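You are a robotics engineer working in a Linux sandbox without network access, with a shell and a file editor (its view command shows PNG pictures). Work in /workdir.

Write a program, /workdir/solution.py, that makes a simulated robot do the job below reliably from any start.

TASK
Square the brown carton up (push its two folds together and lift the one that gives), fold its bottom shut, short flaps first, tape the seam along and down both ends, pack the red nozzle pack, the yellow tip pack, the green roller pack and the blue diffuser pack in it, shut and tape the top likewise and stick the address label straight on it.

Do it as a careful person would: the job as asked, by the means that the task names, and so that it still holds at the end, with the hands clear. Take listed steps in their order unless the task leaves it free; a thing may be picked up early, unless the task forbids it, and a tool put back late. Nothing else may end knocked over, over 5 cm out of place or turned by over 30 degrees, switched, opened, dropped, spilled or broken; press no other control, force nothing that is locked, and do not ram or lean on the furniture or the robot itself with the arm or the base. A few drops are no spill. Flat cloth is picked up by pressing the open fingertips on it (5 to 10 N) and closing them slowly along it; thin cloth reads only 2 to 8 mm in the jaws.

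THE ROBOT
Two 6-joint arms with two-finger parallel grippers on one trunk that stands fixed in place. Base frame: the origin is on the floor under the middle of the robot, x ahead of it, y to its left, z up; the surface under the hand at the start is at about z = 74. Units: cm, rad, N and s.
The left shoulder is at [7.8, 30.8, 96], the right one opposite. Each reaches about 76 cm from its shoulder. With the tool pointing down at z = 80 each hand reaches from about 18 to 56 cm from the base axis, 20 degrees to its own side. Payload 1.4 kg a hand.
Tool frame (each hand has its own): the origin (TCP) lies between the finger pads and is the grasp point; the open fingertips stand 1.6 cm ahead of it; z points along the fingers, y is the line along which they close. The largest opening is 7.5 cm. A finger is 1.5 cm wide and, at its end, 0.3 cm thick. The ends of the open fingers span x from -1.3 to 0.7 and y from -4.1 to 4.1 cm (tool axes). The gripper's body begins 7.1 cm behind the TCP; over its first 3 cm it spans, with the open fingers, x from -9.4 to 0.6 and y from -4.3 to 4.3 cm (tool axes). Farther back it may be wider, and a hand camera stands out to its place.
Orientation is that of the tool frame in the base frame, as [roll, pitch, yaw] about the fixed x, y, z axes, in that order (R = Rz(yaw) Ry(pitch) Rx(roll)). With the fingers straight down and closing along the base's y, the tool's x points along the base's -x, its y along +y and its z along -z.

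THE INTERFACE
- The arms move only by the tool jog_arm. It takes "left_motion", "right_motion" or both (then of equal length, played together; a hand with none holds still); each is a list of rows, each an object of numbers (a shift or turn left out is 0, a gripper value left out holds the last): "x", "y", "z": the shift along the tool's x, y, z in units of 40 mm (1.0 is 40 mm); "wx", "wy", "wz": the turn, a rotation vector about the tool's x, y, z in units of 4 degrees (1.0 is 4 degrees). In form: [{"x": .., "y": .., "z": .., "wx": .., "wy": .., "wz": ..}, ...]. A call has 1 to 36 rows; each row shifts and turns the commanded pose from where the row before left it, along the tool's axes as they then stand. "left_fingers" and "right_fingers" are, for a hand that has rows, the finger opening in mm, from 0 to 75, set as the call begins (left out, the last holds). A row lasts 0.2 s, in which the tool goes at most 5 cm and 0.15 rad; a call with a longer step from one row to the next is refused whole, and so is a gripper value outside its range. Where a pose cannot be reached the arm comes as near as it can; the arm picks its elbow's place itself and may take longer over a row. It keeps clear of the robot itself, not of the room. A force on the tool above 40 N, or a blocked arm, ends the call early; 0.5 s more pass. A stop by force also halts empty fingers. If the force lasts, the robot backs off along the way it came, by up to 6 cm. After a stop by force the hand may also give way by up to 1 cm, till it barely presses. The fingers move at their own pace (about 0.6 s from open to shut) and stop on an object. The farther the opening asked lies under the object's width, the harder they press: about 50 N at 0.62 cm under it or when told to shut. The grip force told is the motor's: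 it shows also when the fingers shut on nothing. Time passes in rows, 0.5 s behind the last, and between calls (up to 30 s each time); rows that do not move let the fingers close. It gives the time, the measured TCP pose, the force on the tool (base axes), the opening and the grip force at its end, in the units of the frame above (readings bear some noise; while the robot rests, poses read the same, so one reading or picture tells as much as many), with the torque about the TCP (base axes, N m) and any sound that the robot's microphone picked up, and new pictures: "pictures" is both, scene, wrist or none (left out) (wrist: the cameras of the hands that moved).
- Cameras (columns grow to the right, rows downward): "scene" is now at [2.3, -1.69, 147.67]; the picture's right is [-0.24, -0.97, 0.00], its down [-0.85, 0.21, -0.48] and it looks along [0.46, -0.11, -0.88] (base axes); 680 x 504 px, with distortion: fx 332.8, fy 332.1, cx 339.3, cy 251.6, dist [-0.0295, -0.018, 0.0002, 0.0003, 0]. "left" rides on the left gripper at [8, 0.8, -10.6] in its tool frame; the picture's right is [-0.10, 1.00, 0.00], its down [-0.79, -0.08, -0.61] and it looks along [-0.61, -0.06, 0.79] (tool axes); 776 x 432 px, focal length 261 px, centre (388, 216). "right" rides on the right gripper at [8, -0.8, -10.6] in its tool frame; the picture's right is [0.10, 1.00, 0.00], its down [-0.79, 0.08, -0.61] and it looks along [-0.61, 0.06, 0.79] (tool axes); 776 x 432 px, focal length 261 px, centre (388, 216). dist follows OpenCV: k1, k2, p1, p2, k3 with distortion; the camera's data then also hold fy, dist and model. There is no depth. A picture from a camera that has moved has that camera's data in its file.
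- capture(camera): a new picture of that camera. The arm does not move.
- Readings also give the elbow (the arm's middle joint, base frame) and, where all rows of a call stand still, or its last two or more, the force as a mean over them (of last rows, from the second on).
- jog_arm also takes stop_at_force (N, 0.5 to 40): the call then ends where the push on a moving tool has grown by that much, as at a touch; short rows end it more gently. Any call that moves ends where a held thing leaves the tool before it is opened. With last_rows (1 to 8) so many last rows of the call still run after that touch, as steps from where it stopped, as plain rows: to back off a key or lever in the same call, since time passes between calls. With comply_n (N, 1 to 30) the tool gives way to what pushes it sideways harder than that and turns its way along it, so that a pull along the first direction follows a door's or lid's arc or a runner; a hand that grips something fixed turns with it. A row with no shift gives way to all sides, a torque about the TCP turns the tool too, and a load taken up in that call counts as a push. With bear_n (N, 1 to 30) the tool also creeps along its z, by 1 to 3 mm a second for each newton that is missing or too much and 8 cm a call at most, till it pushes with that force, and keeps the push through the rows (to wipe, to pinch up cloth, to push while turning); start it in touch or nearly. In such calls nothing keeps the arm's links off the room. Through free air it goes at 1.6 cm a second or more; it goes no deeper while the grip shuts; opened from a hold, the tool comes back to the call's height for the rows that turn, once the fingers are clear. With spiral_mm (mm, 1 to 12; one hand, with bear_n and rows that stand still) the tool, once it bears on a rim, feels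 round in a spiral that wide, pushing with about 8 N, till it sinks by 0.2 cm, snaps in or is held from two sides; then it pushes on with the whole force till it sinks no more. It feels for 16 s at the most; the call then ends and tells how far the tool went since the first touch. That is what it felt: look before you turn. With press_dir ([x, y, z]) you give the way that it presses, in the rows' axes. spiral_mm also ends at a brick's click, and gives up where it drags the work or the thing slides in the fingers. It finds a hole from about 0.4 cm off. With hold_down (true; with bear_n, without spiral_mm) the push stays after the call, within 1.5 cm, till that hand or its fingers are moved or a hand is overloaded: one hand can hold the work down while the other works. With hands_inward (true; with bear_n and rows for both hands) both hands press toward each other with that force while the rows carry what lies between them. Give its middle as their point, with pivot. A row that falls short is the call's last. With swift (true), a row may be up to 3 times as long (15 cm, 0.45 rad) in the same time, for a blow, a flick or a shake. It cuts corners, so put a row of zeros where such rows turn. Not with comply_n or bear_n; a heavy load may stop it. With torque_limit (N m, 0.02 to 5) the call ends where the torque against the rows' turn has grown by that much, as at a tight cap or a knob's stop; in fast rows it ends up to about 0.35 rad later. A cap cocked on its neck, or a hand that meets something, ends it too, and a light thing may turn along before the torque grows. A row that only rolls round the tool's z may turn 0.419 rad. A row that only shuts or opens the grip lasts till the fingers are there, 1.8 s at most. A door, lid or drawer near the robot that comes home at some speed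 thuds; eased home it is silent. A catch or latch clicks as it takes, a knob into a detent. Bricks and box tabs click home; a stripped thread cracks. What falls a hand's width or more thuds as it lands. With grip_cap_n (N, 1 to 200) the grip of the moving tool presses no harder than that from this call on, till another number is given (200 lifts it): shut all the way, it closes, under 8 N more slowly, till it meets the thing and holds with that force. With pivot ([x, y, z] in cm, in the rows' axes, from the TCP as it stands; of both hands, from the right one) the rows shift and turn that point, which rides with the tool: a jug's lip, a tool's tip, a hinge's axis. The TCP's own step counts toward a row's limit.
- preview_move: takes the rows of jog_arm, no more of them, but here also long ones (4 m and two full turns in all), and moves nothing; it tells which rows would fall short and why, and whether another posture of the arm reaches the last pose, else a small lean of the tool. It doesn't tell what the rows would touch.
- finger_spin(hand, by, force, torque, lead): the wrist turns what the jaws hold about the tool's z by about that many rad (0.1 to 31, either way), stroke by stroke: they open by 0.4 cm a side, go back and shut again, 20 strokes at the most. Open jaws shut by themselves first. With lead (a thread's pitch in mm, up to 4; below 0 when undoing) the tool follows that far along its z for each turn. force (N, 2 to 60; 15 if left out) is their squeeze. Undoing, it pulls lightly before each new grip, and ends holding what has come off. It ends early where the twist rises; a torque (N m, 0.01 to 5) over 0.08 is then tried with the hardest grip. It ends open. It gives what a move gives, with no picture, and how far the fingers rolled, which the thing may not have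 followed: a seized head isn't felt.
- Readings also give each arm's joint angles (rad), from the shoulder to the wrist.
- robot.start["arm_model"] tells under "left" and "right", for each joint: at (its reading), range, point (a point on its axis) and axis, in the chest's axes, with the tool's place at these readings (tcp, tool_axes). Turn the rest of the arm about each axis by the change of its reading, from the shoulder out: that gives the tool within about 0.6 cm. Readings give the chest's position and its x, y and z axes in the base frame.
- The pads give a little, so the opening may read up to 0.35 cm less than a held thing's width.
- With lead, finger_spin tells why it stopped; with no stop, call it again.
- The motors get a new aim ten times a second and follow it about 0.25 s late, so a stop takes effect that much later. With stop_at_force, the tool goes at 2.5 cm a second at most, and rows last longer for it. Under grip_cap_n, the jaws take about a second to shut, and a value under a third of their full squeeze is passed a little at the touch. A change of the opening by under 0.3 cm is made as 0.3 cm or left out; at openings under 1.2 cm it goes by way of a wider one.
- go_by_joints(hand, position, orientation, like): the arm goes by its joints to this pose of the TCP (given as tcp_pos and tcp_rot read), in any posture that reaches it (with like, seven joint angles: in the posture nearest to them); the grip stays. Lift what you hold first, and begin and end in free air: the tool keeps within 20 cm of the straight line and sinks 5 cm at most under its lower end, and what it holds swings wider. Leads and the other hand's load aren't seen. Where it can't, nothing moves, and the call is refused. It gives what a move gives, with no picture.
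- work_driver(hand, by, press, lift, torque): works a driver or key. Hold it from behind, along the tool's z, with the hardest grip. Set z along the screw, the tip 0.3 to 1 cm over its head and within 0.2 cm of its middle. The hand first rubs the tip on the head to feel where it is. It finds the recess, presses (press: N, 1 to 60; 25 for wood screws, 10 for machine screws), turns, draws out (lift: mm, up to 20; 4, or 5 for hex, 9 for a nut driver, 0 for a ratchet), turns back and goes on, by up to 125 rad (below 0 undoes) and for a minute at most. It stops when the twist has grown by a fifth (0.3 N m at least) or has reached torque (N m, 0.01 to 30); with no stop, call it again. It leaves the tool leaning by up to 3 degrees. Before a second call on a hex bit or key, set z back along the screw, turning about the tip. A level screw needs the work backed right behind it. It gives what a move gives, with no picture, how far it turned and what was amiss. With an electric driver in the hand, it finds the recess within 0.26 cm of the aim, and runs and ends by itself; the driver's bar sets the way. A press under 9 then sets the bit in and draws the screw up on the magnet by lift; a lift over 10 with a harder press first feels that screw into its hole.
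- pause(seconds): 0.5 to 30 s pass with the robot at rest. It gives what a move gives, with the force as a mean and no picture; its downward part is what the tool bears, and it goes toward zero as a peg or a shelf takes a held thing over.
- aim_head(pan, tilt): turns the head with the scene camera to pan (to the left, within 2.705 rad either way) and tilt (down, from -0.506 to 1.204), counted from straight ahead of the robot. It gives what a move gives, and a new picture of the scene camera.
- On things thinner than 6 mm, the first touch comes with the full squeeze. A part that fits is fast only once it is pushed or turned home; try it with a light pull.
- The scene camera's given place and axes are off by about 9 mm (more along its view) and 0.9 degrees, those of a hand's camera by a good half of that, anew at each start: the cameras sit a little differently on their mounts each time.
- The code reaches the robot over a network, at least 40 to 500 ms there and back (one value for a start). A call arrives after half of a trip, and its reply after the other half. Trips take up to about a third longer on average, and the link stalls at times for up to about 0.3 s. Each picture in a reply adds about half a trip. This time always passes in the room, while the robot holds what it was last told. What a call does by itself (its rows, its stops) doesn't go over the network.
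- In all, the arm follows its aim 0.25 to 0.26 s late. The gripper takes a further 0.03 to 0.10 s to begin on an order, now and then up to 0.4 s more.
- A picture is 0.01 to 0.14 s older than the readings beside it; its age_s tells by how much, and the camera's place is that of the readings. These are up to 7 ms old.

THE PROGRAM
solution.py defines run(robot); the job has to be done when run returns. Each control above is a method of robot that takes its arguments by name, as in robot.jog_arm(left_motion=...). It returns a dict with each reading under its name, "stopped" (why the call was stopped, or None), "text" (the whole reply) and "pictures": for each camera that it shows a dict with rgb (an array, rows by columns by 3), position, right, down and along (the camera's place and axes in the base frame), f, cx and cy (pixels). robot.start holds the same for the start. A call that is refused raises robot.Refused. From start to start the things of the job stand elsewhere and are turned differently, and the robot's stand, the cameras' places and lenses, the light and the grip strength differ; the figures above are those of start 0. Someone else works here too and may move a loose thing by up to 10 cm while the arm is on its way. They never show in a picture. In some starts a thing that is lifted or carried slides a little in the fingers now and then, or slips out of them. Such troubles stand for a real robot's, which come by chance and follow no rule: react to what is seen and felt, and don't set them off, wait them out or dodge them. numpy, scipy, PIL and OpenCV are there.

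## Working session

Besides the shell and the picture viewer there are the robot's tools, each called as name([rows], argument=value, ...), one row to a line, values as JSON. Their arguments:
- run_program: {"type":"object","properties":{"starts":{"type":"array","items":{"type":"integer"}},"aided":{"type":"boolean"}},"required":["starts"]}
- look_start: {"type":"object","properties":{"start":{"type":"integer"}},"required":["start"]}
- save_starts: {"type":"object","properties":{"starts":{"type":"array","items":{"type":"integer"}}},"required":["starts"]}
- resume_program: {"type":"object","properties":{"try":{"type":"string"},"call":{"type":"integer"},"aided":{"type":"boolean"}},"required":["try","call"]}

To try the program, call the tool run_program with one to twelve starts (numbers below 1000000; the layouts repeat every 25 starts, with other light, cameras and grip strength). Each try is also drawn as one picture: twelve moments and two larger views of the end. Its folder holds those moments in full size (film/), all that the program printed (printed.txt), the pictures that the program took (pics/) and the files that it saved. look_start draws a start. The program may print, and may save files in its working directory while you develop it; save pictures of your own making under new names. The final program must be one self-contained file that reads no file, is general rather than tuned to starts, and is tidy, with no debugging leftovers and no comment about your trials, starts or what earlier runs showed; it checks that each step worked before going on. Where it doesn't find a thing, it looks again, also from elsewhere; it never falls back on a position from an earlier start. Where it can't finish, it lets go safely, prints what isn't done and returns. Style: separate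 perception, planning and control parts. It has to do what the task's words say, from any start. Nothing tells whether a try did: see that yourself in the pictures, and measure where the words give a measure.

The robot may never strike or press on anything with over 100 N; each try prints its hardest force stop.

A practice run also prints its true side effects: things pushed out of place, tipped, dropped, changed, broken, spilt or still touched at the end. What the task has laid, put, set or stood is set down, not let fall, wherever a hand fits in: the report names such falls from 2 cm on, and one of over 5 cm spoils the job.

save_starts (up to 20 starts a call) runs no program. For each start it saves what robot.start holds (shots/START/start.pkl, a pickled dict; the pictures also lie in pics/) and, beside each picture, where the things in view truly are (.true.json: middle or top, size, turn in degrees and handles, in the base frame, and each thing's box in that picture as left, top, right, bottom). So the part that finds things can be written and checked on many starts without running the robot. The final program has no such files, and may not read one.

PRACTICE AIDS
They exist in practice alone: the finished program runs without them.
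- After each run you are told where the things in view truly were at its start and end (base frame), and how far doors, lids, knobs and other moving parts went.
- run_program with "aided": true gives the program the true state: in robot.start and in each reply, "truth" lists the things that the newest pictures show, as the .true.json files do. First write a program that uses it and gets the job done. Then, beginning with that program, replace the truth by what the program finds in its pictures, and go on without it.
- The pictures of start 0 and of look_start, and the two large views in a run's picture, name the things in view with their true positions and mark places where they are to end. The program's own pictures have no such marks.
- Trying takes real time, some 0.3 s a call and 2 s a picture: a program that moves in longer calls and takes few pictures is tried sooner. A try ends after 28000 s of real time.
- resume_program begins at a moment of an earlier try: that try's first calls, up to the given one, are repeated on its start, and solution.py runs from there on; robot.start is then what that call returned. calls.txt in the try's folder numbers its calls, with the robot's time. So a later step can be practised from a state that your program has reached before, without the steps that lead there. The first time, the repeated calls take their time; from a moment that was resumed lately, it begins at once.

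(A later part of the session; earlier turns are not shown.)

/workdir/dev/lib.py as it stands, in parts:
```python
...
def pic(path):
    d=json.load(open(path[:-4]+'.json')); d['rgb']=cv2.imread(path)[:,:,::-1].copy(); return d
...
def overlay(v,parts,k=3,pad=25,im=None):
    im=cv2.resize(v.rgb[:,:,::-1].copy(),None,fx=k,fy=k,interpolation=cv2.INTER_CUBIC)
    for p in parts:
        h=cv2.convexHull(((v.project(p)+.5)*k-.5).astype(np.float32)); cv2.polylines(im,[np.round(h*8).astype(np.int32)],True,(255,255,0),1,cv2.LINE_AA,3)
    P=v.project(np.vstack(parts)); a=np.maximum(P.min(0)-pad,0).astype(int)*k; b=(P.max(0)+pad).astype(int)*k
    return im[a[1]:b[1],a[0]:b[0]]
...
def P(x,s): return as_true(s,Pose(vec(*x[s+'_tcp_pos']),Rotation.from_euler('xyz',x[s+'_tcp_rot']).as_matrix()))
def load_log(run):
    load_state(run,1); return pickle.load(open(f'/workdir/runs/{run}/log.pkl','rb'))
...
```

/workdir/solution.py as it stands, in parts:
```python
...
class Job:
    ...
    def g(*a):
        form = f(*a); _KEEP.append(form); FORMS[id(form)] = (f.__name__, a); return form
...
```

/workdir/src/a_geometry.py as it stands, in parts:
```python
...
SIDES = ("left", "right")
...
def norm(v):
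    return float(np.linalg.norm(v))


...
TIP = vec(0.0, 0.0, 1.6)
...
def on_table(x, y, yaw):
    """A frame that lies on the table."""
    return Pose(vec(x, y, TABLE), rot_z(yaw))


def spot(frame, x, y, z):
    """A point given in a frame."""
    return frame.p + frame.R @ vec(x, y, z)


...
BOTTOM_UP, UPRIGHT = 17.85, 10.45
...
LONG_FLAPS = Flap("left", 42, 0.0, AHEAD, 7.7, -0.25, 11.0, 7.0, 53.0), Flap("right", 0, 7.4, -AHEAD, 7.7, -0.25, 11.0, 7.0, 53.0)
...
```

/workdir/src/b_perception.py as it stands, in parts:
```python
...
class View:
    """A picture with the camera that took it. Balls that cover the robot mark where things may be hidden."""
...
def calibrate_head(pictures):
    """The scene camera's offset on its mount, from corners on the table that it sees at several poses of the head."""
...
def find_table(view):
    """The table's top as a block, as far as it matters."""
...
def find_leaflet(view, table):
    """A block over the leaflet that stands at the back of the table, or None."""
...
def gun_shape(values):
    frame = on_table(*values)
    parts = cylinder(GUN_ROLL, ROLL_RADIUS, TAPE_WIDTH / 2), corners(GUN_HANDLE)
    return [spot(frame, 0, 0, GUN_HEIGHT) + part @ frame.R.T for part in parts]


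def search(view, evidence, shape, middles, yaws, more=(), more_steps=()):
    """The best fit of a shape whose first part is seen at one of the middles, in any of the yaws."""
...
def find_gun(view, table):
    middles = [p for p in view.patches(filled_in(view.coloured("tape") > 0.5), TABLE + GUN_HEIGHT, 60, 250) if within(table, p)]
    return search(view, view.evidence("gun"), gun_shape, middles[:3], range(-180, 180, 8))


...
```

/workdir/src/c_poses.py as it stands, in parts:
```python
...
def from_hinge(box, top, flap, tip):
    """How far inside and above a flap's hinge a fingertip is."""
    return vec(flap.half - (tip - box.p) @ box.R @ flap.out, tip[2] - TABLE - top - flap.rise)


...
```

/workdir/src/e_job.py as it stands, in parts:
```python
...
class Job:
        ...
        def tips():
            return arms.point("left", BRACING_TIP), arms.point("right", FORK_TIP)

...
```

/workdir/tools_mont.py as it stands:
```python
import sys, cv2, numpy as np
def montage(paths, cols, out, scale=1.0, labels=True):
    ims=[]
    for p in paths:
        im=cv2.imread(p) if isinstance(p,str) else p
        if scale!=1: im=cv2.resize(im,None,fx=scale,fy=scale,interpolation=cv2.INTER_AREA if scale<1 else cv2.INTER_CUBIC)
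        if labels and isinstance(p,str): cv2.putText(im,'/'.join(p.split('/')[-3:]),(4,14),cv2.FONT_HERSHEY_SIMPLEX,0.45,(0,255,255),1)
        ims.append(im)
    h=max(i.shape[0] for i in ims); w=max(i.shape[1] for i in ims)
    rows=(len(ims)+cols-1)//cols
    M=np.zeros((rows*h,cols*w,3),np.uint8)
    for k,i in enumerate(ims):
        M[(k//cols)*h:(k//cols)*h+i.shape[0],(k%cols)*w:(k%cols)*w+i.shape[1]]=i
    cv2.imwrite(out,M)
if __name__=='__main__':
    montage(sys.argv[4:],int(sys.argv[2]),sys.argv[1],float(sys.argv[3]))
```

```bash
cd /workdir && grep -n "fold_long\|fold_flap\|find_carton" runs/122_start307/trace.txt | tail -42 | sed 's/<fold_long[^ ]*//' | cut -d: -f2- | cut -c1-210; echo; grep "fold_flap" runs/122_start332/trace.txt | sed 's/<fold_long[^ ]*//' | cut -c1-190; grep -n "^SINGLE_FOLD" -B2 -A48 src/c_poses.py; grep -n "^Flap\b\|^SHORT_FLAPS\|^LONG_FLAPS" -A2 src/a_geometry.py
```

```text
    find_carton  [ 38.7 -11.6  -0.9] misfit 0.00 seen 0.90
    find_carton  [ 38.8 -11.5  -1.1] misfit 0.00 seen 0.89
    find_carton  [ 45.8 -17.8  -2.8] misfit 0.01 seen 0.89
    find_carton  [ 45.7 -17.9  -2.8] misfit 0.01 seen 0.97
    find_carton  [ 45.  -18.5  -7.4  93. ] misfit 0.01 seen 0.96
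    find_carton  [ 45.  -18.6  -7.7  93.1] misfit 0.02 seen 0.96
    find_carton  [ 45.  -18.2  -7.5  91.4] misfit 0.01 seen 0.85
    find_carton  [41.4 -4.1  1.1 -0.5 -0.1  2.1 -3.9] misfit 0.01 seen 0.97
    find_carton  [41.4 -4.1  0.9 -0.  -1.4  2.1 -5.6] misfit 0.00 seen 0.97
    find_carton  [40.9 -5.2 -3.1 -5.5 90.1  3.4  9. ] misfit 0.03 seen 0.97
    find_carton  [40.9 -5.1 -3.5 -1.6  4.2  3.5  1.4] misfit 0.01 seen 0.93
    find_carton  [40.9 -5.2 -2.7 89.3 90.2  1.7 -1.3] misfit 0.02 seen 0.96
--- attempt fold_long_flaps at call 131
    find_carton  [40.9 -5.2 -2.6 90.  90.1  1.5  0.2] misfit 0.02 seen 0.96
    find_carton  [43.3 -9.4 63.8 90.1 89.9  0.4  2.1] misfit 0.02 seen 0.92
#140 350 move<travel<approach<fold_flap L[47.4 7.6 107.7] F[-1 1 -1] g0.0 R[36.2 -24.3 92.8] F[-2 -1 2] g0.0
#141 351 move<travel<approach<fold_flap L[48.3 3.6 98.8] F[-3 2 0] g0.0 R[37.3 -21.1 90.7] F[0 0 0] g0.0
#142 352 move<settle<approach<fold_flap L[48.3 3.1 99.2] F[0 0 0] g0.0 R[37.8 -20.8 90.3] F[-1 0 1] g7.4
    find_carton  [43.3 -9.4 63.8 90.5 90.   0.4 -1. ] misfit 0.02 seen 0.91
#144 356 move<fold_flap L[45.7 -2.7 97.8] F[0 6 2] g0.0 R[38.7 -18. 90.5] F[0 -3 -1] g7.4 | bB=24 | th=88
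#145 357 move<fold_flap L[44.6 -4.1 96.8] F[0 7 1] g0.0 R[38.7 -18. 90.5] F[-2 -4 0] g7.4 | bB=38
#146 358 move<fold_flap L[44.2 -4.7 96.2] F[1 5 3] g0.0 R[38.7 -18. 90.5] F[-2 -5 0] g7.4 | bB=44
#147 359 move<fold_flap L[44.1 -5.1 95.5] F[4 1 6] g0.0 R[38.7 -18.1 90.3] F[3 -3 1] g7.4 | bB=54
#148 360 move<fold_flap L[43.9 -5.7 93.9] F[2 2 7] g0.0 R[38.7 -18.1 90.3] F[0 -3 0] g7.4 | bB=74
#149 362 move<fold_flap L[44. -5.7 92.8] F[0 2 11] g0.0 R[38.6 -18.1 90.2] F[0 -3 0] g7.4 | bB=91
#150 369 pause<fold_flap
#151 373 move<fold_flap L[48.1 2.8 98.7] F[1 -2 0] g0.0 R[37.5 -20.8 90.2] F[0 -1 -1] g0.0 | C=[39.2 -17.2 86.6],-23,t90 | bB=53
    find_carton  [ 42.7 -10.4  67.2  90.1  90.3  55.2   1.1] misfit 0.03 seen 0.94
#153 378 move<travel<approach<fold_flap L[46.9 1.6 90.1] F[2 1 0] g0.0 R[37.3 -22.7 99.6] F[3 -1 1] g0.0
#154 379 move<settle<approach<fold_flap L[46.7 1.7 89.8] F[0 0 0] g0.0 R[37.4 -22.8 99.5] F[-2 -1 -1] g7.4
    find_carton  [ 42.8 -10.5  66.9  90.   90.   53.9   3.5] misfit 0.02 seen 0.91
#156 382 move<fold_flap L[45.3 -1.4 90. ] F[1 4 -2] g0.0 R[39.8 -17. 97.9] F[-8 -7 0] g7.4 | fB=20
#157 383 move<fold_flap L[45.3 -1.4 90. ] F[2 4 0] g0.0 R[40.4 -15.7 97.4] F[-2 -4 2] g7.4 | C=[39.4 -17.1 87. ],-22,t91 | fB=32
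#158 384 move<fold_flap L[45.4 -1.3 89.8] F[1 4 0] g0.0 R[40.4 -15.3 97.1] F[-4 -7 4] g7.4 | C=[39.4 -16.9 86.6],-22,t90 | bT=3
#159 385 move<fold_flap L[45.7 -1. 89.8] F[3 5 0] g0.0 R[39.9 -15.6 95.7] F[2 -4 6] g7.4 | C=[39.6 -16.5 86.6],-22,t90
#160 387 move<fold_flap L[45.7 -0.9 89.8] F[2 10 -2] g0.0 R[40.2 -14.9 95.7] F[-9 -12 1] g7.4 | fB=41
#161 388 move<fold_flap L[45.1 -1.8 89.8] F[3 8 2] g0.0 R[41.1 -13.3 95.8] F[-3 -9 3] g7.4 | C=[39.5 -17.4 86.7],-21,t90 | fB=64 | bT=-0
#162 389 move<fold_flap L[44.3 -2.6 90.1] F[2 4 0] g0.0 R[41.9 -12.2 94.3] F[3 -2 5] g7.4 | C=[39.4 -18.7 86.6],-21,t90 | fB=33 | bB=65
#163 392 move<fold_flap L[45.1 -1.6 89.8] F[1 1 2] g0.0 R[41.5 -13.7 94.5] F[2 1 15] g7.4 | C=[38.9 -20.1 86.5],-21,t89 | bB=58 | fT=12
#164 398 pause<fold_flap
#165 402 move<fold_flap L[46.7 1.5 89.6] F[0 0 0] g0.0 R[37.3 -22.9 99.5] F[5 3 1] g0.0 | C=[36.2 -26.7 86.6],-19,t90 | fB=26 | bB=50 | fT=1
    find_carton  [ 39.3 -19.8  69.8  90.2  90.1  52.9  53. ] misfit 0.01 seen 0.85

#155 377 move<travel<approach<fold_flap L[47.2 7.8 107.8] F[-2 1 -3] g0.0 R[36.6 -24.5 92.1] F[1 -2 1] g0.0
#156 378 move<travel<approach<fold_flap L[48.3 3.2 99.2] F[-3 3 -1] g0.0 R[37.7 -21.1 90.2] F[0 0 0] g0.0
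#157 380 move<settle<approach<fold_flap L[48.2 2.9 98.9] F[-1 2 0] g0.0 R[37.9 -21.2 90.2] F[1 -1 0] g7.4
#159 383 move<fold_flap L[45.7 -3. 97.9] F[-1 8 0] g0.0 R[39. -18.5 90.1] F[-2 -3 -1] g7.4 | bB=24
#160 384 move<fold_flap L[44.7 -4.4 96.9] F[1 5 2] g0.0 R[39. -18.4 90.1] F[-1 -4 -1] g7.4 | bB=39
#161 385 move<fold_flap L[44.2 -4.9 96.4] F[0 5 4] g0.0 R[39. -18.5 90.2] F[0 -4 0] g7.4 | bB=44
#162 386 move<fold_flap L[44.1 -5.3 95.6] F[2 4 7] g0.0 R[39. -18.4 90.1] F[-2 -4 1] g7.4 | bB=55
#163 387 move<fold_flap L[43.9 -5.9 93.9] F[1 2 8] g0.0 R[39. -18.5 90.1] F[-2 -3 0] g7.4 | bB=77
#164 389 move<fold_flap L[43.8 -6.5 92.9] F[-1 3 11] g0.0 R[39. -18.6 90. ] F[-1 -2 0] g7.4 | bB=91
#165 396 pause<fold_flap
#166 400 move<fold_flap L[48.1 2.8 98.6] F[1 0 -1] g0.0 R[37.9 -21.2 90. ] F[1 1 0] g0.0 | C=[39.2 -16.9 86.6],-24,t90 | bB=53
#168 405 move<travel<approach<fold_flap L[47.5 1.9 90.1] F[0 1 4] g0.0 R[37.5 -22.3 99.4] F[-1 -1 -1] g0.0
#169 406 move<settle<approach<fold_flap L[47.4 1.9 90. ] F[1 -1 0] g0.0 R[37.5 -22.5 99.5] F[0 1 1] g7.5
#171 409 move<fold_flap L[45.9 -1.1 89.9] F[-1 5 -2] g0.0 R[40.1 -16.7 97.8] F[-1 -3 4] g7.5 | fB=20
#172 410 move<fold_flap L[45.8 -1.1 89.8] F[1 5 1] g0.0 R[40.8 -15.2 97.2] F[-2 -5 4] g7.5 | fB=32 | th=87
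#173 411 move<fold_flap L[46. -0.9 89.7] F[1 4 2] g0.0 R[40.7 -15. 96.8] F[2 -5 5] g7.5 | C=[39.3 -16.4 86.7],-24,t90 | bT=4
#174 412 move<fold_flap L[46. -1. 89.8] F[3 5 0] g0.0 R[41. -14.5 96.9] F[-8 -9 2] g7.5 | fB=39
#175 413 move<fold_flap L[46. -0.9 89.8] F[2 4 0] g0.0 R[41.4 -13.7 95.7] F[2 -2 7] g7.5 | fB=58
#176 414 move<fold_flap L[46. -0.8 89.7] F[1 4 -1] g0.0 R[41.5 -13.4 94.5] F[1 -3 8] g7.4 | fB=73
#177 416 move<fold_flap L[46.2 -0.8 89.7] F[-2 3 2] g0.0 R[41.4 -13.5 93.5] F[-1 -4 14] g7.4 | fB=90
#178 423 pause<fold_flap
#179 426 move<fold_flap L[47.1 1.8 89.6] F[0 -1 -2] g0.0 R[37.8 -21.8 99.2] F[0 1 0] g0.0 | C=[39.7 -16.2 86.6],-24,t90 | fB=53
249-
250-# The way of a hand that folds one flap: how far inside and above the hinge its tip is, its pitch and its efforts inward and down.
251:SINGLE_FOLD = ((-5.7, 6.3, 4, 0.0, 0.0), (-3.2, 4.8, 4, 0.15, 0.0), (0.0, 4.5, 4, 0.7, 0.3), (1.7, 4.1, 5, 0.7, 0.45), (3.3, 3.7, 8, 0.7, 0.6),
252-               (4.3, 2.9, 14, 0.55, 0.8), (5.0, 1.6, 22, 0.35, 0.95), (5.3, 0.0, 32, 0.1, 1.3))
253-BRACING_PITCH = {"left": 45, "right": 58}
254-
255-
256-def flap_pose(box, top, flap, inside, above, pitch, inward=0.0, down=0.0, lean=1.0):
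257-    """A fingertip at a flap's hinge. At a low pitch the fingers' sloping backs push the flap by its edge."""
258-    tip = spot(box, *flap.out * (flap.half - inside) + UP * (top + flap.rise + above))
259-    axes = pointing(pitch, azimuth_of(-flap.out), -INWARD[flap.side] * flap.lean * lean)
260-    return bearing(flap.side, placing(tip, box.R @ axes), (tip, -flap.force * (inward * box.R @ flap.out + down * UP)))
261-
262-
263-def tucking_pose(box, top, flap, angle, effort=0.0, back=0.0):
264-    """The fingertip on a short flap that stands at an angle, or that far back from it."""
265-    radius, way = np.interp(angle, (90, 130), (5.9, 6.2)), np.interp(angle, (35, 75, 90, 140), (28, 66, 88, 140))
266-    pitch = np.interp(angle, (0, 15, 35, 60, 90, 130, TUCKED), (9, 14, 21, 34, 38, 24, 20))
267-    return flap_pose(box, top, flap, radius * sin(angle) - back, radius * cos(angle) + 0.25 * back, pitch,
268-                     min(effort, 1.5) * cos(way), effort * sin(way), np.interp(angle, (30, 70), (1, 0)))
269-
270-
271-def single_fold(box, top, flap, opposite, step, push=0.0, slid=0.0):
272-    """Both hands' poses at a step of folding one flap, with a further push and the box slid that far, while the other hand
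273-    braces the wall under the opposite flap."""
274-    inside, above, pitch, inward, down = step
275-    return {flap.side: flap_pose(box, top, flap, inside + slid, above, pitch, inward + push, down),
276-            opposite.side: flap_pose(box, top, opposite, -0.8 if inward else -3.8, -2.2, BRACING_PITCH[opposite.side], inward + push, 0.0,
277-                                     1.4 if opposite.lean > 30 else 1.0)}
278-
279-
280-def from_hinge(box, top, flap, tip):
281-    """How far inside and above a flap's hinge a fingertip is."""
282-    return vec(flap.half - (tip - box.p) @ box.R @ flap.out, tip[2] - TABLE - top - flap.rise)
283-
284-
285-def flap_angle(box, top, flap, tip):
286-    """The angle of a flap on which a fingertip lies; zero if that has slid down to the hinge."""
287-    inside, above = from_hinge(box, top, flap, tip)
288-    return math.degrees(math.atan2(inside, above)) if math.hypot(inside, above) > 3.0 else 0.0
289-
290-
291-def tucking_fitness(box, top, blocks):
292-    return min(fitness(flap.side, [tucking_pose(box, top, flap, 0, 0.0, FLAP_STAND_OFF)] + [tucking_pose(box, top, flap, angle, 1.0) for angle in (0, 45, 90, 130)],
293-                       hand_balls(flap.side, 0.0), blocks) for flap in SHORT_FLAPS)
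294-
295-
296-def folding_fitness(box, top, blocks):
297-    steps = [single_fold(box, top, *pair, step) for pair in (LONG_FLAPS, LONG_FLAPS[::-1]) for step in SINGLE_FOLD[:1] + SINGLE_FOLD[1::3]]
298-    return min(fitness(flap.side, [step[flap.side] for step in steps], hand_balls(flap.side, flap.opening), blocks) for flap in LONG_FLAPS)
299-
309:Flap = namedtuple("Flap", "side lean opening out half rise reach force rest")
310:SHORT_FLAPS = Flap("left", 18, 0.0, LEFT, 11.15, -0.6, 7.4, 4.8, 90.0), Flap("right", 18, 0.0, -LEFT, 11.15, -0.6, 7.4, 4.8, 90.0)
311:LONG_FLAPS = Flap("left", 42, 0.0, AHEAD, 7.7, -0.25, 11.0, 7.0, 53.0), Flap("right", 0, 7.4, -AHEAD, 7.7, -0.25, 11.0, 7.0, 53.0)
312-FLAPS = SHORT_FLAPS + LONG_FLAPS
313-
```

```bash
cd /workdir && cat > dev/topen.py <<'EOF'
import glob,re,numpy as np
rows=[]
for f in sorted(glob.glob('/workdir/runs/*/trace.txt')):
    run=f.split('/')[-2]
    if int(run[:3])<96: continue
    seq=[];n=0
    for l in list(open(f))+['#0 0 x']:
        if re.match(r'#\d+ \d+ move<open_out',l):
            m=re.findall(r'[LR]\[([-\d. ]+)\] F\[([-\d ]+)\]',l)
            if len(m)==2:
                th=re.search(r'th=(\d+)',l); c=re.search(r'C=\[([-\d. ]+)\],(-?\d+),t(\d+)',l)
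                seq.append((np.array(m[0][0].split(),float),np.array(m[1][0].split(),float),int(th.group(1)) if th else None,int(c.group(3)) if c else None,np.array(m[1][1].split(),float)))
        elif l.startswith('#') and seq:
            n+=1; ok='bend_over' in l
            if len(seq)>=3:
                print(run,n,'OK ' if ok else 'BAD',len(seq)-2,'L %.1f %.1f %.1f'%(seq[0][0][2]-74,seq[1][0][2]-seq[0][0][2],seq[2][0][2]-seq[0][0][2]),'R %.1f %.1f %.1f'%(seq[0][1][2]-74,seq[1][1][2]-seq[0][1][2],seq[2][1][2]-seq[0][1][2]),'ap %.1f'%np.linalg.norm((seq[2][0]-seq[2][1])[:2]),'t',[s[3] for s in seq[2:]],'th',[s[2] for s in seq[2:]])
            seq=[]
EOF
python3 dev/topen.py | sed 's/None/-/g; s/_start/ /' > /tmp/o.txt; wc -l /tmp/o.txt; awk '{print $4,$5}' /tmp/o.txt | sort | uniq -c; awk '$4=="BAD" || $5>2 || $3>1' /tmp/o.txt; echo; awk '$4=="OK" && $5<=2 {print $5,$8,$9,$12,$15}' /tmp/o.txt | sort | awk '{printf "%s; ", $0}'; grep -n "def finger_edge" -A6 src/*.py; grep -n "def leaning" -A6 src/*.py; grep -n "FOLD_BRACED.*=" src/a_geometry.py
```

```text
119 /tmp/o.txt
      2 BAD 2
     18 BAD 4
      1 OK 1
     95 OK 2
      1 OK 3
      2 OK 4
107 4 2 OK  2 L 2.2 0.4 0.3 R 1.3 0.1 3.1 ap 37.9 t [4, 0] th [-, 34]
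108 4 6 OK  2 L 2.2 0.4 0.3 R 1.3 0.1 3.0 ap 37.9 t [4, 0] th [-, 34]
109 5 1 OK  3 L 1.5 0.2 0.1 R 1.5 0.1 2.9 ap 38.5 t [4, 10, 0] th [-, -, 40]
109 9 1 BAD 4 L 0.8 0.8 0.7 R 1.3 0.1 2.9 ap 39.3 t [4, 10, -, -] th [-, -, -, -]
109 9 2 BAD 4 L 0.8 0.6 0.6 R 1.4 0.1 3.0 ap 39.5 t [4, 11, -, -] th [-, -, -, -]
109 9 3 OK  2 L 0.8 0.3 0.2 R 1.3 0.2 3.1 ap 39.5 t [4, 0] th [-, 37]
112 15 1 BAD 4 L 1.0 0.7 0.6 R 1.7 0.3 2.8 ap 40.3 t [4, 11, -, -] th [-, -, -, -]
112 15 2 OK  2 L 1.0 0.7 0.5 R 1.7 0.1 3.2 ap 39.5 t [-, 18] th [18, -]
112 15 3 OK  2 L 1.0 0.3 0.2 R 1.7 0.1 3.5 ap 39.3 t [-, 17] th [19, 23]
112 9 1 BAD 4 L 0.8 0.7 0.6 R 1.3 0.0 2.9 ap 39.5 t [4, 10, -, -] th [-, -, -, -]
112 9 2 BAD 4 L 0.8 0.8 0.7 R 1.3 0.1 2.7 ap 39.3 t [4, 11, -, -] th [-, -, -, -]
112 9 3 OK  2 L 0.8 0.8 1.0 R 1.3 0.0 2.9 ap 36.2 t [4, 10] th [-, -]
112 9 4 BAD 4 L 0.9 0.6 0.5 R 1.3 0.2 3.1 ap 39.4 t [4, 11, -, -] th [-, -, -, -]
112 9 5 OK  2 L 0.9 0.8 0.8 R 1.3 0.2 3.1 ap 37.8 t [5, 11] th [-, -]
112 9 6 BAD 4 L 0.8 0.7 0.6 R 1.3 0.2 3.0 ap 39.4 t [4, 11, -, -] th [-, -, -, -]
112 9 7 BAD 4 L 0.9 0.6 0.5 R 1.4 0.2 3.1 ap 39.4 t [4, 11, -, -] th [-, -, -, -]
113 19 1 BAD 4 L 1.4 0.7 0.6 R 1.2 0.1 2.5 ap 38.6 t [4, 10, -, -] th [-, -, -, -]
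113 19 2 OK  2 L 1.5 0.2 0.1 R 1.2 0.1 2.8 ap 38.7 t [4, 0] th [-, 34]
113 9 1 BAD 4 L 0.9 0.6 0.6 R 1.3 0.0 2.7 ap 39.3 t [-, -, -, -] th [-, -, -, -]
113 9 2 BAD 4 L 0.9 0.7 0.6 R 1.2 0.1 3.0 ap 39.3 t [-, -, -, -] th [-, -, -, -]
113 9 3 BAD 4 L 1.0 0.6 0.5 R 1.3 0.0 3.0 ap 39.4 t [-, -, -, -] th [-, -, -, -]
115 9 1 OK  4 L 1.4 0.6 0.6 R 1.7 0.1 2.6 ap 39.2 t [4, 10, -, 0] th [-, -, -, 41]
116 104 1 BAD 2 L 1.3 0.3 0.2 R 1.7 0.1 2.6 ap 39.1 t [-, -] th [-, 19]
116 104 2 BAD 2 L 1.3 0.3 0.2 R 1.7 0.1 3.1 ap 38.5 t [-, -] th [17, -]
116 104 3 OK  2 L 1.3 0.3 0.2 R 1.7 0.1 3.3 ap 38.3 t [-, -] th [18, -]
116 104 4 OK  2 L 1.3 0.3 0.2 R 1.7 0.1 3.4 ap 38.4 t [-, 5] th [18, 40]
116 104 5 OK  2 L 1.3 0.3 0.2 R 1.8 0.1 3.3 ap 38.0 t [-, 0] th [20, 46]
116 104 6 OK  1 L 1.3 0.3 0.1 R 1.7 0.2 3.9 ap 35.3 t [0] th [34]
116 104 7 OK  2 L 1.3 0.2 0.1 R 1.7 0.1 3.3 ap 38.7 t [-, 11] th [16, 33]
116 104 8 OK  2 L 1.3 0.1 0.1 R 1.7 0.1 3.2 ap 38.9 t [0, -] th [15, 35]
119 212 1 OK  4 L 1.3 0.6 0.5 R 1.5 0.2 2.9 ap 39.1 t [4, 10, -, 0] th [-, -, -, 35]
122 308 1 BAD 4 L 1.3 0.6 0.5 R 1.4 0.1 2.8 ap 38.9 t [4, 10, -, -] th [-, -, -, -]
122 308 2 BAD 4 L 1.3 0.3 0.2 R 1.5 0.1 2.7 ap 38.7 t [4, 11, -, -] th [-, -, -, -]
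122 308 3 BAD 4 L 1.3 0.7 0.6 R 1.5 0.1 2.7 ap 38.5 t [4, 10, -, -] th [-, -, -, -]
122 308 4 BAD 4 L 1.3 0.6 0.5 R 1.5 0.1 2.8 ap 38.7 t [4, 11, -, -] th [-, -, -, -]
122 308 5 BAD 4 L 1.3 0.3 0.1 R 1.5 0.1 2.7 ap 38.8 t [4, 11, -, -] th [-, -, -, -]
122 308 6 BAD 4 L 1.2 0.4 0.2 R 1.5 0.1 2.8 ap 38.7 t [4, 11, -, -] th [-, -, -, -]

1 0.3 0.1 0.2 35.3; 2 0.0 0.0 0.1 38.7; 2 0.1 0.1 0.1 38.9; 2 0.1 0.1 0.1 38.9; 2 0.2 0.1 0.0 39.4; 2 0.2 0.1 0.1 38.2; 2 0.2 0.1 0.1 38.5; 2 0.2 0.1 0.1 38.7; 2 0.2 0.1 0.1 38.7; 2 0.2 0.1 0.1 38.8; 2 0.2 0.1 0.2 38.6; 2 0.2 0.1 0.2 39.8; 2 0.2 0.1 0.3 39.4; 2 0.2 0.2 0.1 38.8; 2 0.2 0.2 0.1 39.0; 2 0.2 0.2 0.1 39.0; 2 0.2 0.2 0.1 39.2; 2 0.2 0.2 0.2 38.7; 2 0.3 0.1 0.1 38.7; 2 0.3 0.1 0.1 38.8; 2 0.3 0.1 0.1 39.0; 2 0.3 0.1 0.1 39.0; 2 0.3 0.2 -0.1 37.4; 2 0.3 0.2 0.0 38.8; 2 0.3 0.2 0.0 38.8; 2 0.3 0.2 0.0 38.8; 2 0.3 0.2 0.0 38.9; 2 0.3 0.2 0.1 37.3; 2 0.3 0.2 0.1 37.6; 2 0.3 0.2 0.1 37.6; 2 0.3 0.2 0.1 38.0; 2 0.3 0.2 0.1 38.1; 2 0.3 0.2 0.1 38.3; 2 0.3 0.2 0.1 38.3; 2 0.3 0.2 0.1 38.4; 2 0.3 0.2 0.1 38.5; 2 0.3 0.2 0.1 38.6; 2 0.3 0.2 0.1 38.7; 2 0.3 0.2 0.1 38.7; 2 0.3 0.2 0.1 38.7; 2 0.3 0.2 0.1 38.8; 2 0.3 0.2 0.1 38.8; 2 0.3 0.2 0.1 38.9; 2 0.3 0.2 0.1 38.9; 2 0.3 0.2 0.1 38.9; 2 0.3 0.2 0.1 39.1; 2 0.3 0.2 0.1 39.1; 2 0.3 0.2 0.1 39.3; 2 0.3 0.2 0.2 38.3; 2 0.3 0.2 0.2 38.5; 2 0.3 0.2 0.2 38.6; 2 0.3 0.2 0.2 38.6; 2 0.3 0.2 0.2 38.6; 2 0.3 0.2 0.2 38.7; 2 0.3 0.2 0.2 38.7; 2 0.3 0.2 0.2 38.7; 2 0.3 0.2 0.2 38.9; 2 0.3 0.2 0.2 38.9; 2 0.3 0.2 0.2 39.0; 2 0.3 0.2 0.2 39.0; 2 0.3 0.2 0.2 39.1; 2 0.3 0.2 0.2 39.2; 2 0.3 0.2 0.2 39.5; 2 0.3 0.2 0.2 39.8; 2 0.3 0.2 0.2 39.8; 2 0.3 0.2 0.2 39.9; 2 0.3 0.2 0.3 37.6; 2 0.3 0.2 0.3 38.8; 2 0.3 0.2 0.3 39.1; 2 0.3 0.2 0.3 39.6; 2 0.3 0.2 0.3 39.8; 2 0.3 0.2 0.4 39.8; 2 0.3 0.2 0.4 39.8; 2 0.3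 0.3 0.2 39.4; 2 0.4 0.2 0.1 37.7; 2 0.4 0.2 0.1 38.1; 2 0.4 0.2 0.1 38.1; 2 0.4 0.2 0.1 38.4; 2 0.4 0.2 0.1 38.5; 2 0.4 0.2 0.2 37.6; 2 0.4 0.2 0.2 37.7; 2 0.4 0.2 0.2 38.7; 2 0.4 0.3 0.0 37.6; 2 0.4 0.3 0.0 38.6; 2 0.4 0.3 0.1 37.9; 2 0.4 0.3 0.1 37.9; 2 0.4 0.3 0.1 38.4; 2 0.4 0.3 0.1 38.8; 2 0.4 0.3 0.1 39.2; 2 0.4 0.3 0.2 38.7; 2 0.4 0.3 0.3 39.1; 2 0.5 -0.3 0.1 35.5; 2 0.5 0.3 0.3 37.7; 2 0.7 0.5 0.1 39.5; 2 0.8 0.8 0.2 37.8; 2 0.8 1.0 0.0 36.2; src/a_geometry.py:99:def finger_edge(sign, opening=0.0):
src/a_geometry.py-100-    """The outer edge of one fingertip, in tool axes."""
src/a_geometry.py-101-    return TIP + LEFT * sign * (opening / 2 + FINGER_THICKNESS)
src/a_geometry.py-102-
src/a_geometry.py-103-
src/a_geometry.py-104-def placing(point, R, offset=TIP):
src/a_geometry.py-105-    """The tool pose that puts a point of the hand (offset, in tool axes) on a point of the room."""
src/a_geometry.py:90:def leaning(azimuth, lean, camera):
src/a_geometry.py-91-    """Tool axes with one finger above the other, leaning towards an azimuth, and the camera to the left (1) or right (-1)."""
src/a_geometry.py-92-    return tool_axes(rot_z(azimuth) @ vec(sin(lean), 0, -cos(lean)), rot_z(azimuth) @ LEFT * camera)
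src/a_geometry.py-93-
src/a_geometry.py-94-
src/a_geometry.py-95-TIP = vec(0.0, 0.0, 1.6)
src/a_geometry.py-96-FINGER_THICKNESS, FULL_OPENING = 0.3, 7.5
304:FOLD_BRACED, FOLD_GIVING, SHORT_WALL = 11.0, -26.0, 15.0
```

```bash
cd /workdir && cat > dev/tfold.py <<'EOF'
from lib import *
import re
def show(run,verbose):
    L=load_log(run); T=[l for l in open(f'/workdir/runs/{run}/trace.txt')]
    box=None; cur=[]; out=[]; X={e[0]:e for e in L}; top=BOTTOM_UP
    for l in T:
        if 'STEP 7' in l: top=UPRIGHT
        m=re.match(r'\s+find_carton\s+\[([^\]]+)\]',l)
        if m and not cur: prev,box=box,on_table(*map(float,m.group(1).split()[:3]))
        m=re.match(r'#(\d+) \d+ (move|pause)<fold_flap<fold_long',l)
        if m:
            if m.group(2)=='pause': continue
            e=X[int(m.group(1))]; x=e[3]; tips={s:spot(P(x,s),*TIP) for s in SIDES}
            cur.append((int(m.group(1)),{s:from_hinge(prev,top,f,tips[s]) for s,f in zip(SIDES,LONG_FLAPS)},re.findall(r'[fb][BT]=-?\d+',l),x['right_finger_gap']))
        elif cur and l.startswith('#'):
            near=cur[0][1]['right'][1]>1
            if near:
                seq=[(h['right'][0]+0.5+h['left'][0],h['right'][1],-0.5-h['left'][0],[v for v in t if v[0]=='f']) for n,h,t,g in cur[:-1]]
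                print(run[:3],run[9:],'B' if top==BOTTOM_UP else 'T',' '.join('%.1f/%.1f%s%s'%(a,b,'(%.1f)'%s if abs(s)>0.8 else '',':'+t[0][3:] if t and t[0][1]==('B' if top==BOTTOM_UP else 'T') else '') for a,b,s,t in seq[1:]))
            cur=[]
for d in sorted(glob.glob('/workdir/runs/*/log.pkl')):
    run=d.split('/')[-2]
    if run[:3] in('116','119','122'):
        try: show(run,0)
        except Exception as e: print(run,'err',e)
EOF
cd dev; python3 tfold.py | grep -v " T " ; python3 tfold.py | grep " T " | head -8
```

```text
116 100 B 2.1/3.9:32 2.2/3.7 2.8/3.6:39 3.7/2.6:56 4.2/1.4:71 4.4/0.2:90
116 101 B 2.1/4.2:33 2.0/3.8 2.8/3.7:42 3.6/2.6:59 4.0/1.5:73 4.1/0.7:90 4.2/0.7 4.4/0.7
116 103 B 2.3/4.2:34 2.2/3.8 2.4/2.8:45 2.9/2.5:52 7.7/2.7(-1.5):72 6.1/0.9(-1.4):34 4.7/0.8
116 105 B 2.1/3.9:34 2.1/3.6 2.9/3.5:43 3.7/2.4:59 4.2/1.2:74 4.2/0.2:90
116 106 B 2.2/4.1:33 2.1/3.6 2.9/3.6:40 3.8/2.5:57 4.3/1.3:72 4.3/0.2:90
116 107 B 2.1/4.2:32 2.2/3.8 2.6/3.8:36 3.7/2.7:57 4.2/1.6:72 4.2/0.6:90
116 108 B 1.8/4.1:33 2.0/3.8 2.7/3.6:43 3.5/2.5:61 4.0/1.5:75 4.0/0.7:90 4.5/0.7
116 110 B 1.8/4.0:33 2.0/3.6 2.7/3.5:42 3.6/2.4:61 3.9/1.4:75 4.0/0.6:90 4.1/0.6 4.2/0.6
116 111 B 2.0/4.2:32 2.1/3.9 2.8/4.0:39 3.7/2.7:58 4.2/1.7:73 4.2/0.8:90
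116 116 B 2.2/4.1:33 2.1/3.7 2.9/3.8:40 4.0/2.5:61 4.3/1.5:74 4.3/0.5:90
116 9 B 2.0/4.3:33 2.2/3.8:38 2.8/3.6:43 3.7/2.4:62 4.1/1.4:75 4.1/0.5:90 4.2/0.5 4.3/0.5
119 204 B 2.3/4.3:33 2.2/3.9 2.6/2.8:47 3.0/2.6:51 5.8/2.6:66 7.3/1.7(-0.9):80 5.1/0.3:91
119 212 B 2.0/4.2:33 2.0/3.9 2.5/3.7:40 3.6/2.5:60 3.9/1.5:74 4.0/0.5:90 4.1/0.5(0.8) 4.2/0.5(0.8)
119 214 B 1.7/4.1:32 2.3/3.9:39 3.5/2.6:59 4.1/1.4:74 4.1/0.4:90 4.3/0.4
119 215 B 2.1/4.1:30 2.5/3.8 1.7/2.5:34 2.6/2.6:42 3.1/2.5:49 4.7/2.4:61 8.7/2.4(-1.7):76 4.5/0.3:90
119 217 B 2.3/4.2:34 2.2/3.8 1.4/2.5 2.1/2.6:40 2.8/2.5:51 2.8/2.5 6.8/1.5(-0.8):81 6.5/0.6(-1.0):90
119 218 B 2.2/3.8:33 2.1/3.6 2.9/3.7:39 3.9/2.6:59 4.4/1.4:73 4.4/0.4:90
119 219 B 2.0/4.0:33 2.1/3.8 2.9/3.6:42 3.7/2.5:58 4.3/1.3:73 4.3/0.3:90
119 220 B 1.9/4.1:32 1.9/3.6 2.7/3.6:41 3.7/2.4:60 4.1/1.4:73 4.2/0.4:90 4.3/0.4
119 221 B 2.3/4.2:32 2.3/3.8 1.7/2.6 2.4/2.5:43 7.5/2.5(-1.1):72 7.1/0.7(-1.6):32 4.2/0.6 6.4/0.6
119 221 B 4.7/4.0(-1.5):53 4.4/3.8(-1.2) 4.1/2.8:63 4.7/1.5:76 4.2/0.3:90 5.4/0.3
119 222 B 2.0/4.2:34 2.1/3.9 2.8/3.5:45 3.7/2.4:62 4.1/1.2:79 4.1/0.5:90 4.3/0.5
119 223 B 1.9/3.9:33 2.1/3.6 2.5/3.6:40 3.4/2.5:57 3.9/1.4:74 4.0/0.5:91 4.2/0.5 4.7/0.6
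119 224 B 2.2/4.1:33 2.1/3.7 2.9/3.6:42 3.8/2.4:58 4.3/1.3:72 4.3/0.2:90
122 301 B 1.9/4.2:33 2.3/3.9:37 3.3/2.7:58 3.8/1.5:74 4.0/1.4 4.0/0.7:90 4.1/0.7 4.3/0.7
122 307 B 2.1/4.2:32 2.4/3.9 1.5/2.5 2.3/2.6:41 5.2/2.6:64 8.0/1.2(-1.6):33 5.5/1.6
122 332 B 2.3/4.0:32 2.2/3.6 2.8/3.7:39 3.8/2.6:58 4.3/1.4:73 4.3/0.5:90
122 333 B 2.0/4.0:33 2.0/3.7 2.9/3.9:41 3.8/2.7:60 4.2/1.6:73 4.3/0.6:90
116 100 T 1.7/4.2 2.2/3.6 1.3/2.1 2.0/2.2 2.3/2.1 2.3/2.1 2.8/1.0 4.0/1.2 6.0/0.3
116 101 T 1.7/4.4 2.2/3.7 2.6/3.7 3.7/2.4 4.0/1.5 4.0/0.7 4.2/0.7 4.3/0.7
116 103 T 2.2/4.1 2.3/3.7 2.9/2.6 3.2/2.4 3.7/1.3 4.0/1.3 4.9/0.5
116 105 T 2.3/4.1 2.1/3.4 2.6/3.4 3.6/2.4 4.1/1.2 4.1/0.3 4.2/0.3
116 106 T 2.0/4.4 2.4/3.9 1.6/2.4 2.1/2.4 2.6/2.2 2.6/2.2 3.2/1.1 4.0/1.2 4.7/0.3
116 107 T 2.1/4.4 2.4/4.0 1.5/2.5 2.1/2.6 2.5/2.4 2.5/2.4 2.9/1.4 4.1/1.5 4.0/0.7 4.2/0.7
116 108 T 2.1/4.2 2.1/3.8 2.6/3.9 3.7/2.6 4.0/1.5 4.1/0.6 4.3/0.7
116 110 T 2.2/4.2 2.2/3.7 2.6/3.7 3.6/2.5 4.0/1.5 4.1/0.5 4.2/0.6
```

```bash
cd /workdir && tail -22 runs/121_start304/calls.txt | tr '\n' ';'; ls runs/121_start304/pics | grep png | tail -16 | tr '\n' ' '; cd dev; cat > t304.py <<'EOF'
from lib import *
d='/workdir/runs/121_start304/pics/'
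fs=sorted(glob.glob(d+'*_scene.png'))
m=calibrate_head([pic(f) for f in fs[1:6]][::-1]); t=find_table(View(pic(fs[5]),m)); lf=find_leaflet(View(pic(fs[5]),m),t); print(t.centre,t.half,lf)
ims=[]
for f in (fs[6],fs[-1]):
    v=View(pic(f),m); g=find_gun(v,t); print(f,g); ims.append(overlay(v,gun_shape(g.values),4,50))
montage(ims,2,'/workdir/v/m.png')
EOF
python3 t304.py; sed -n '/^# --- The tape gun ---/,/^def taping_fitness/p' ../src/c_poses.py; grep -n "^GUN_\|^ROLL" ../src/a_geometry.py
```

```text
397 1141.2 s jog_arm;398 1141.6 s capture;399 1143.9 s jog_arm;400 1146.1 s jog_arm;401 1149.0 s jog_arm;402 1149.5 s capture;403 1155.1 s jog_arm;404 1156.3 s go_by_joints;405 1157.6 s jog_arm;406 1161.1 s jog_arm;407 1161.7 s capture;408 1162.6 s capture;409 1164.8 s jog_arm;410 1166.0 s jog_arm;411 1166.6 s capture;412 1167.4 s capture;413 1169.6 s jog_arm;414 1171.1 s jog_arm;415 1171.6 s capture;416 1172.4 s capture;417 1174.8 s jog_arm;418 1176.0 s jog_arm;387_scene.png 391_scene.png 394_scene.png 398_scene.png 401_scene.png 410_scene.png 413_scene.png 423_scene.png 427_scene.png 431_scene.png 436_scene.png 437_scene.png 440_scene.png 441_scene.png 444_scene.png 445_scene.png [ 57.6 -19.9  74. ] [34.4 64.5  0. ] Block(centre=array([ 85.44, -25.26,  87.5 ]), R=array([[ 1.  ,  0.02,  0.  ],
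       [-0.02,  1.  ,  0.  ],
       [ 0.  ,  0.  ,  1.  ]]), half=array([10. , 21. , 13.5]))
/workdir/runs/121_start304/pics/008_scene.png Fit(values=array([ 43.99, -53.5 ,   9.73]), misfit=np.float64(0.018947368421052633), seen=np.float64(0.9604784688995215))
/workdir/runs/121_start304/pics/445_scene.png Fit(values=array([ 72.25, -46.69, 103.31]), misfit=np.float64(0.06400937866354045), seen=np.float64(0.9505275498241501))
# --- The tape gun ---

GUN_GRASP = Pose(vec(-5.8, -1.75, -0.8), pointing(-12, 180))
GUN_MIDDLE, GUN_WEIGHT = vec(2.2, -1.0, 0.0), 5.0
GUN_BALLS = np.array([(3.75 + 3 * cos(a), 0.85 + 3 * sin(a), 0, 3.0) for a in range(0, 360, 60)] + [(11.5, -2.8, 0, 2.8)]
                     + [(14.15, -5.05, z, 1.3) for z in (-1.7, 1.7)] + [(x, -1.75, 0, 1.6) for x in (-14, -11, -8)], float)
GUN_IN_HAND = np.column_stack([(GUN_BALLS[:, :3] - GUN_GRASP.p) @ GUN_GRASP.R, GUN_BALLS[:, 3]])
WALL, HOLD_DOWN_FORCE = HALF_LENGTH + ROLLER_RADIUS, 16.0

# How far down the ends the roller goes, by the box's height; the second strip stops short of the first.
TAPE_DOWN = {BOTTOM_UP: 5.2, UPRIGHT: 4.5}

# Where the roller waits behind the box to be looked at: along the seam, above the box's top, and the gun's lean.
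LINING_UP = (-17.5, -2.0, -3)


def gun_grasp_pose(gun, height=0.0):
    return Pose(spot(gun, *(GUN_GRASP.p + UP * (GUN_HEIGHT + height))), gun.R @ GUN_GRASP.R)


def carrying(pose):
    """The command under which the right hand stands at a pose with the gun's weight in it."""
    return bearing("right", pose, (spot(pose, *(GUN_MIDDLE - GUN_GRASP.p) @ GUN_GRASP.R), UP * GUN_WEIGHT))


def gun_fitness(gun, blocks):
    """Above zero where the gun lies so that it can be taken up for taping."""
    return fitness("right", [gun_grasp_pose(gun, height) for height in (0.0, 8.0)], hand_balls("right", 6.0), blocks)


# How the end of the handle is held to tow the gun over the table; as the jaws shut, they turn the gun by skew.
Tow = namedtuple("Tow", "pitch lean skew")
TOW_POINT = vec(-12.8, -1.75, 0.0)


def towing_pose(gun, tow, height=0.0):
    return placing(spot(gun, *TOW_POINT) + UP * (1.8 + height), gun.R @ pointing(tow.pitch, 0, tow.lean))


def turned_about(frame, point, angle):
    """A frame turned about one of its points."""
    return Pose(spot(Pose(spot(frame, *point), frame.R @ rot_z(angle)), *-point), frame.R @ rot_z(angle))


def gun_sweep(start, goal):
    """The gun's frames on a way along which its roll runs straight."""
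    ends = [Pose(spot(frame, *GUN_ROLL), frame.R) for frame in (start, goal)]
    return [Pose(spot(frame, *-GUN_ROLL), frame.R) for frame in sweep(*ends)]


def plan_tow(gun, places, suits, cost, blocks, table):
    """The frames and the hold by which the gun is towed to the cheapest of the places that suits; None if none does."""
    def reached(frame, tow):
        return fitness("right", [towing_pose(frame, tow, height) for height in (0.0, HOVER)], hand_balls("right", 5.5), blocks)

    tows = [Tow(*values) for values in itertools.product((10, 20, 30, 40, 48), (0, -6, -12), (0, -10, -20, -28))]
    starts = {tow: turned_about(gun, TOW_POINT, tow.skew) for tow in tows}
    margins = {tow: reached(starts[tow], tow) for tow in tows}
    room = min(2.0, *(gap_between(part, blocks) for part in gun_blocks(gun)))

    def tow_to(place):
        return best_of([tow for tow in tows if margins[tow] > 0], lambda tow: min(margins[tow], reached(place, tow)),
                       lambda tow: 0.004 * abs(tow.lean) + 0.003 * abs(tow.skew) + 0.0005 * abs(tow.pitch - 25))

    def rate(place):
        margin = suits(place)
        tow = tow_to(place) if margin > 0 else None
        if tow is None:
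            return -1.0
        parts = [part for frame in gun_sweep(starts[tow], place)[1:] for part in gun_blocks(frame)]
        return min(margin, margins[tow] + 0.05, reached(place, tow) + 0.05, edge_distance(table, corners(parts[-2])) / 20,
                   0.1 + (min(gap_between(part, blocks) for part in parts) - room) / 10)

    place = best_of(places, rate, cost)
    return place and (gun_sweep(starts[tow_to(place)], place), tow_to(place))


def plan_tow_ready(gun, blocks, table):
    """A short tow to where the gun can be taken up."""
    places = [shifted(turned_about(gun, GUN_ROLL, turn), vec(x, y, 0)) for x in range(-24, 13, 3) for y in range(-18, 19, 3)
              for turn in range(-21, 90, 7)]
    return plan_tow(gun, places, lambda place: gun_fitness(place, blocks) - 0.07,
                    lambda place: 0.004 * norm(spot(place, *GUN_ROLL) - spot(gun, *GUN_ROLL)) + 0.0012 * angle_between(place.R, gun.R), blocks, table)


def plan_tow_home(gun, home, blocks, table):
    """A tow back to where the gun was found, as closely as the arm can."""
    places = [shifted(turned_about(home, vec(0, 0, 0), turn), vec(x, y, 0)) for x in (0, -1, -2) for y in (0, 1, 2) for turn in range(0, -21, -4)]
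    return plan_tow(gun, places, lambda place: 0.1, lambda place: 0.02 * norm(place.p - home.p) + 0.003 * angle_between(place.R, home.R), blocks, table)


def taping_pose(box, at, lean, roller=GUN_ROLLER, force=None):
    """The right hand when the roller is at a point of the box's frame and the gun's handle leans ahead of it by an angle."""
    way = box.R @ LEFT
    down = -UP * cos(lean) - way * sin(lean)
    R = np.column_stack([down, np.cross(np.cross(UP, way), down), np.cross(UP, way)])
    point = spot(box, *at)
    pose = Pose(point + R @ (GUN_GRASP.p - roller), R @ GUN_GRASP.R)
    if force is None:
        return pose
    return bearing("right", pose, (point + R @ (GUN_MIDDLE - roller), UP * GUN_WEIGHT), (point, box.R @ vec(0, *force)))


def taping_course(box, top, roller=GUN_ROLLER):
    """Some poses of the right hand along the tape's course: before the left hand lets go of the flaps, and at the second end."""
    first = (LINING_UP, (-WALL - 3.5, -5.5, -10), (-WALL - 1.5, 1.2, -10), (-4.0, 1.2, 0))
    second = ((8.0, 1.2, 52), (WALL + 1.5, 2.0, 52), (WALL, -5.5, 52), (WALL, -5.5, 20), (WALL + 4.0, -5.0, 20))
    return [[taping_pose(box, (0, along, top + height), lean, roller, (0, 0)) for along, height, lean in part] for part in (first, second)]


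def hold_down_pose(box, top, along, pitch, azimuth, force=0.0):
    """The shut left hand on the seam; off the seam or far from the roller, it would let the box spin or tip."""
    point = spot(box, 0.0, along, top)
    return bearing("left", placing(point, pointing(pitch, azimuth)), (point, -UP * force))


def hold_down_fitness(box, top, hold, course, blocks):
    """Above zero where the left hand reaches a hold and keeps well clear of the right arm and the gun on their course."""
    pose, pressing = (hold_down_pose(box, top, *hold, force) for force in (0.0, HOLD_DOWN_FORCE))
    hand = hand_balls("left", 0.0)
    margin = min(fitness("left", [pose, shifted(pose, UP * 3)], hand, blocks, [box_block(box, top)]), reach_margin("left", pressing) + 0.05)
    left, commanded = arm_balls("left", pose, hand), arm_balls("left", pressing, hand)
    for right in course if margin > 0 else ():
        gun = np.column_stack([right.p + GUN_IN_HAND[:, :3] @ right.R.T, GUN_IN_HAND[:, 3]])
        margin = min(margin, (ball_clearance(commanded, arm_balls("right", right, hand_balls("right", 2.6))) - 3.5) / 25, 0.06 + ball_clearance(gun, left) / 30)
    return margin


def plan_hold_down(box, top, roller, blocks):
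    course = taping_course(box, top, roller)[1]
    holds = itertools.product((0.0, -1.5, -3.0, -4.5), (42, 50, 58, 64, 70), range(-120, -45, 10))
    return max(holds, key=lambda hold: min(hold_down_fitness(box, top, hold, course, blocks), 0.13) - 0.0015 * hold[1] + 0.006 * hold[0])


def taping_fitness(box, top, blocks, table):
323:GUN_HEIGHT, TAPE_WIDTH = 2.9, 4.8
324:GUN_ROLL, ROLL_RADIUS = vec(3.75, 0.85, 0.0), 5.4
325:GUN_ROLLER, ROLLER_RADIUS = vec(14.15, -5.05, 0.0), 1.2
326:GUN_HANDLE = Block(vec(-8.7, -1.75, 0.0), np.eye(3), vec(6.3, 1.3, 1.1))
```

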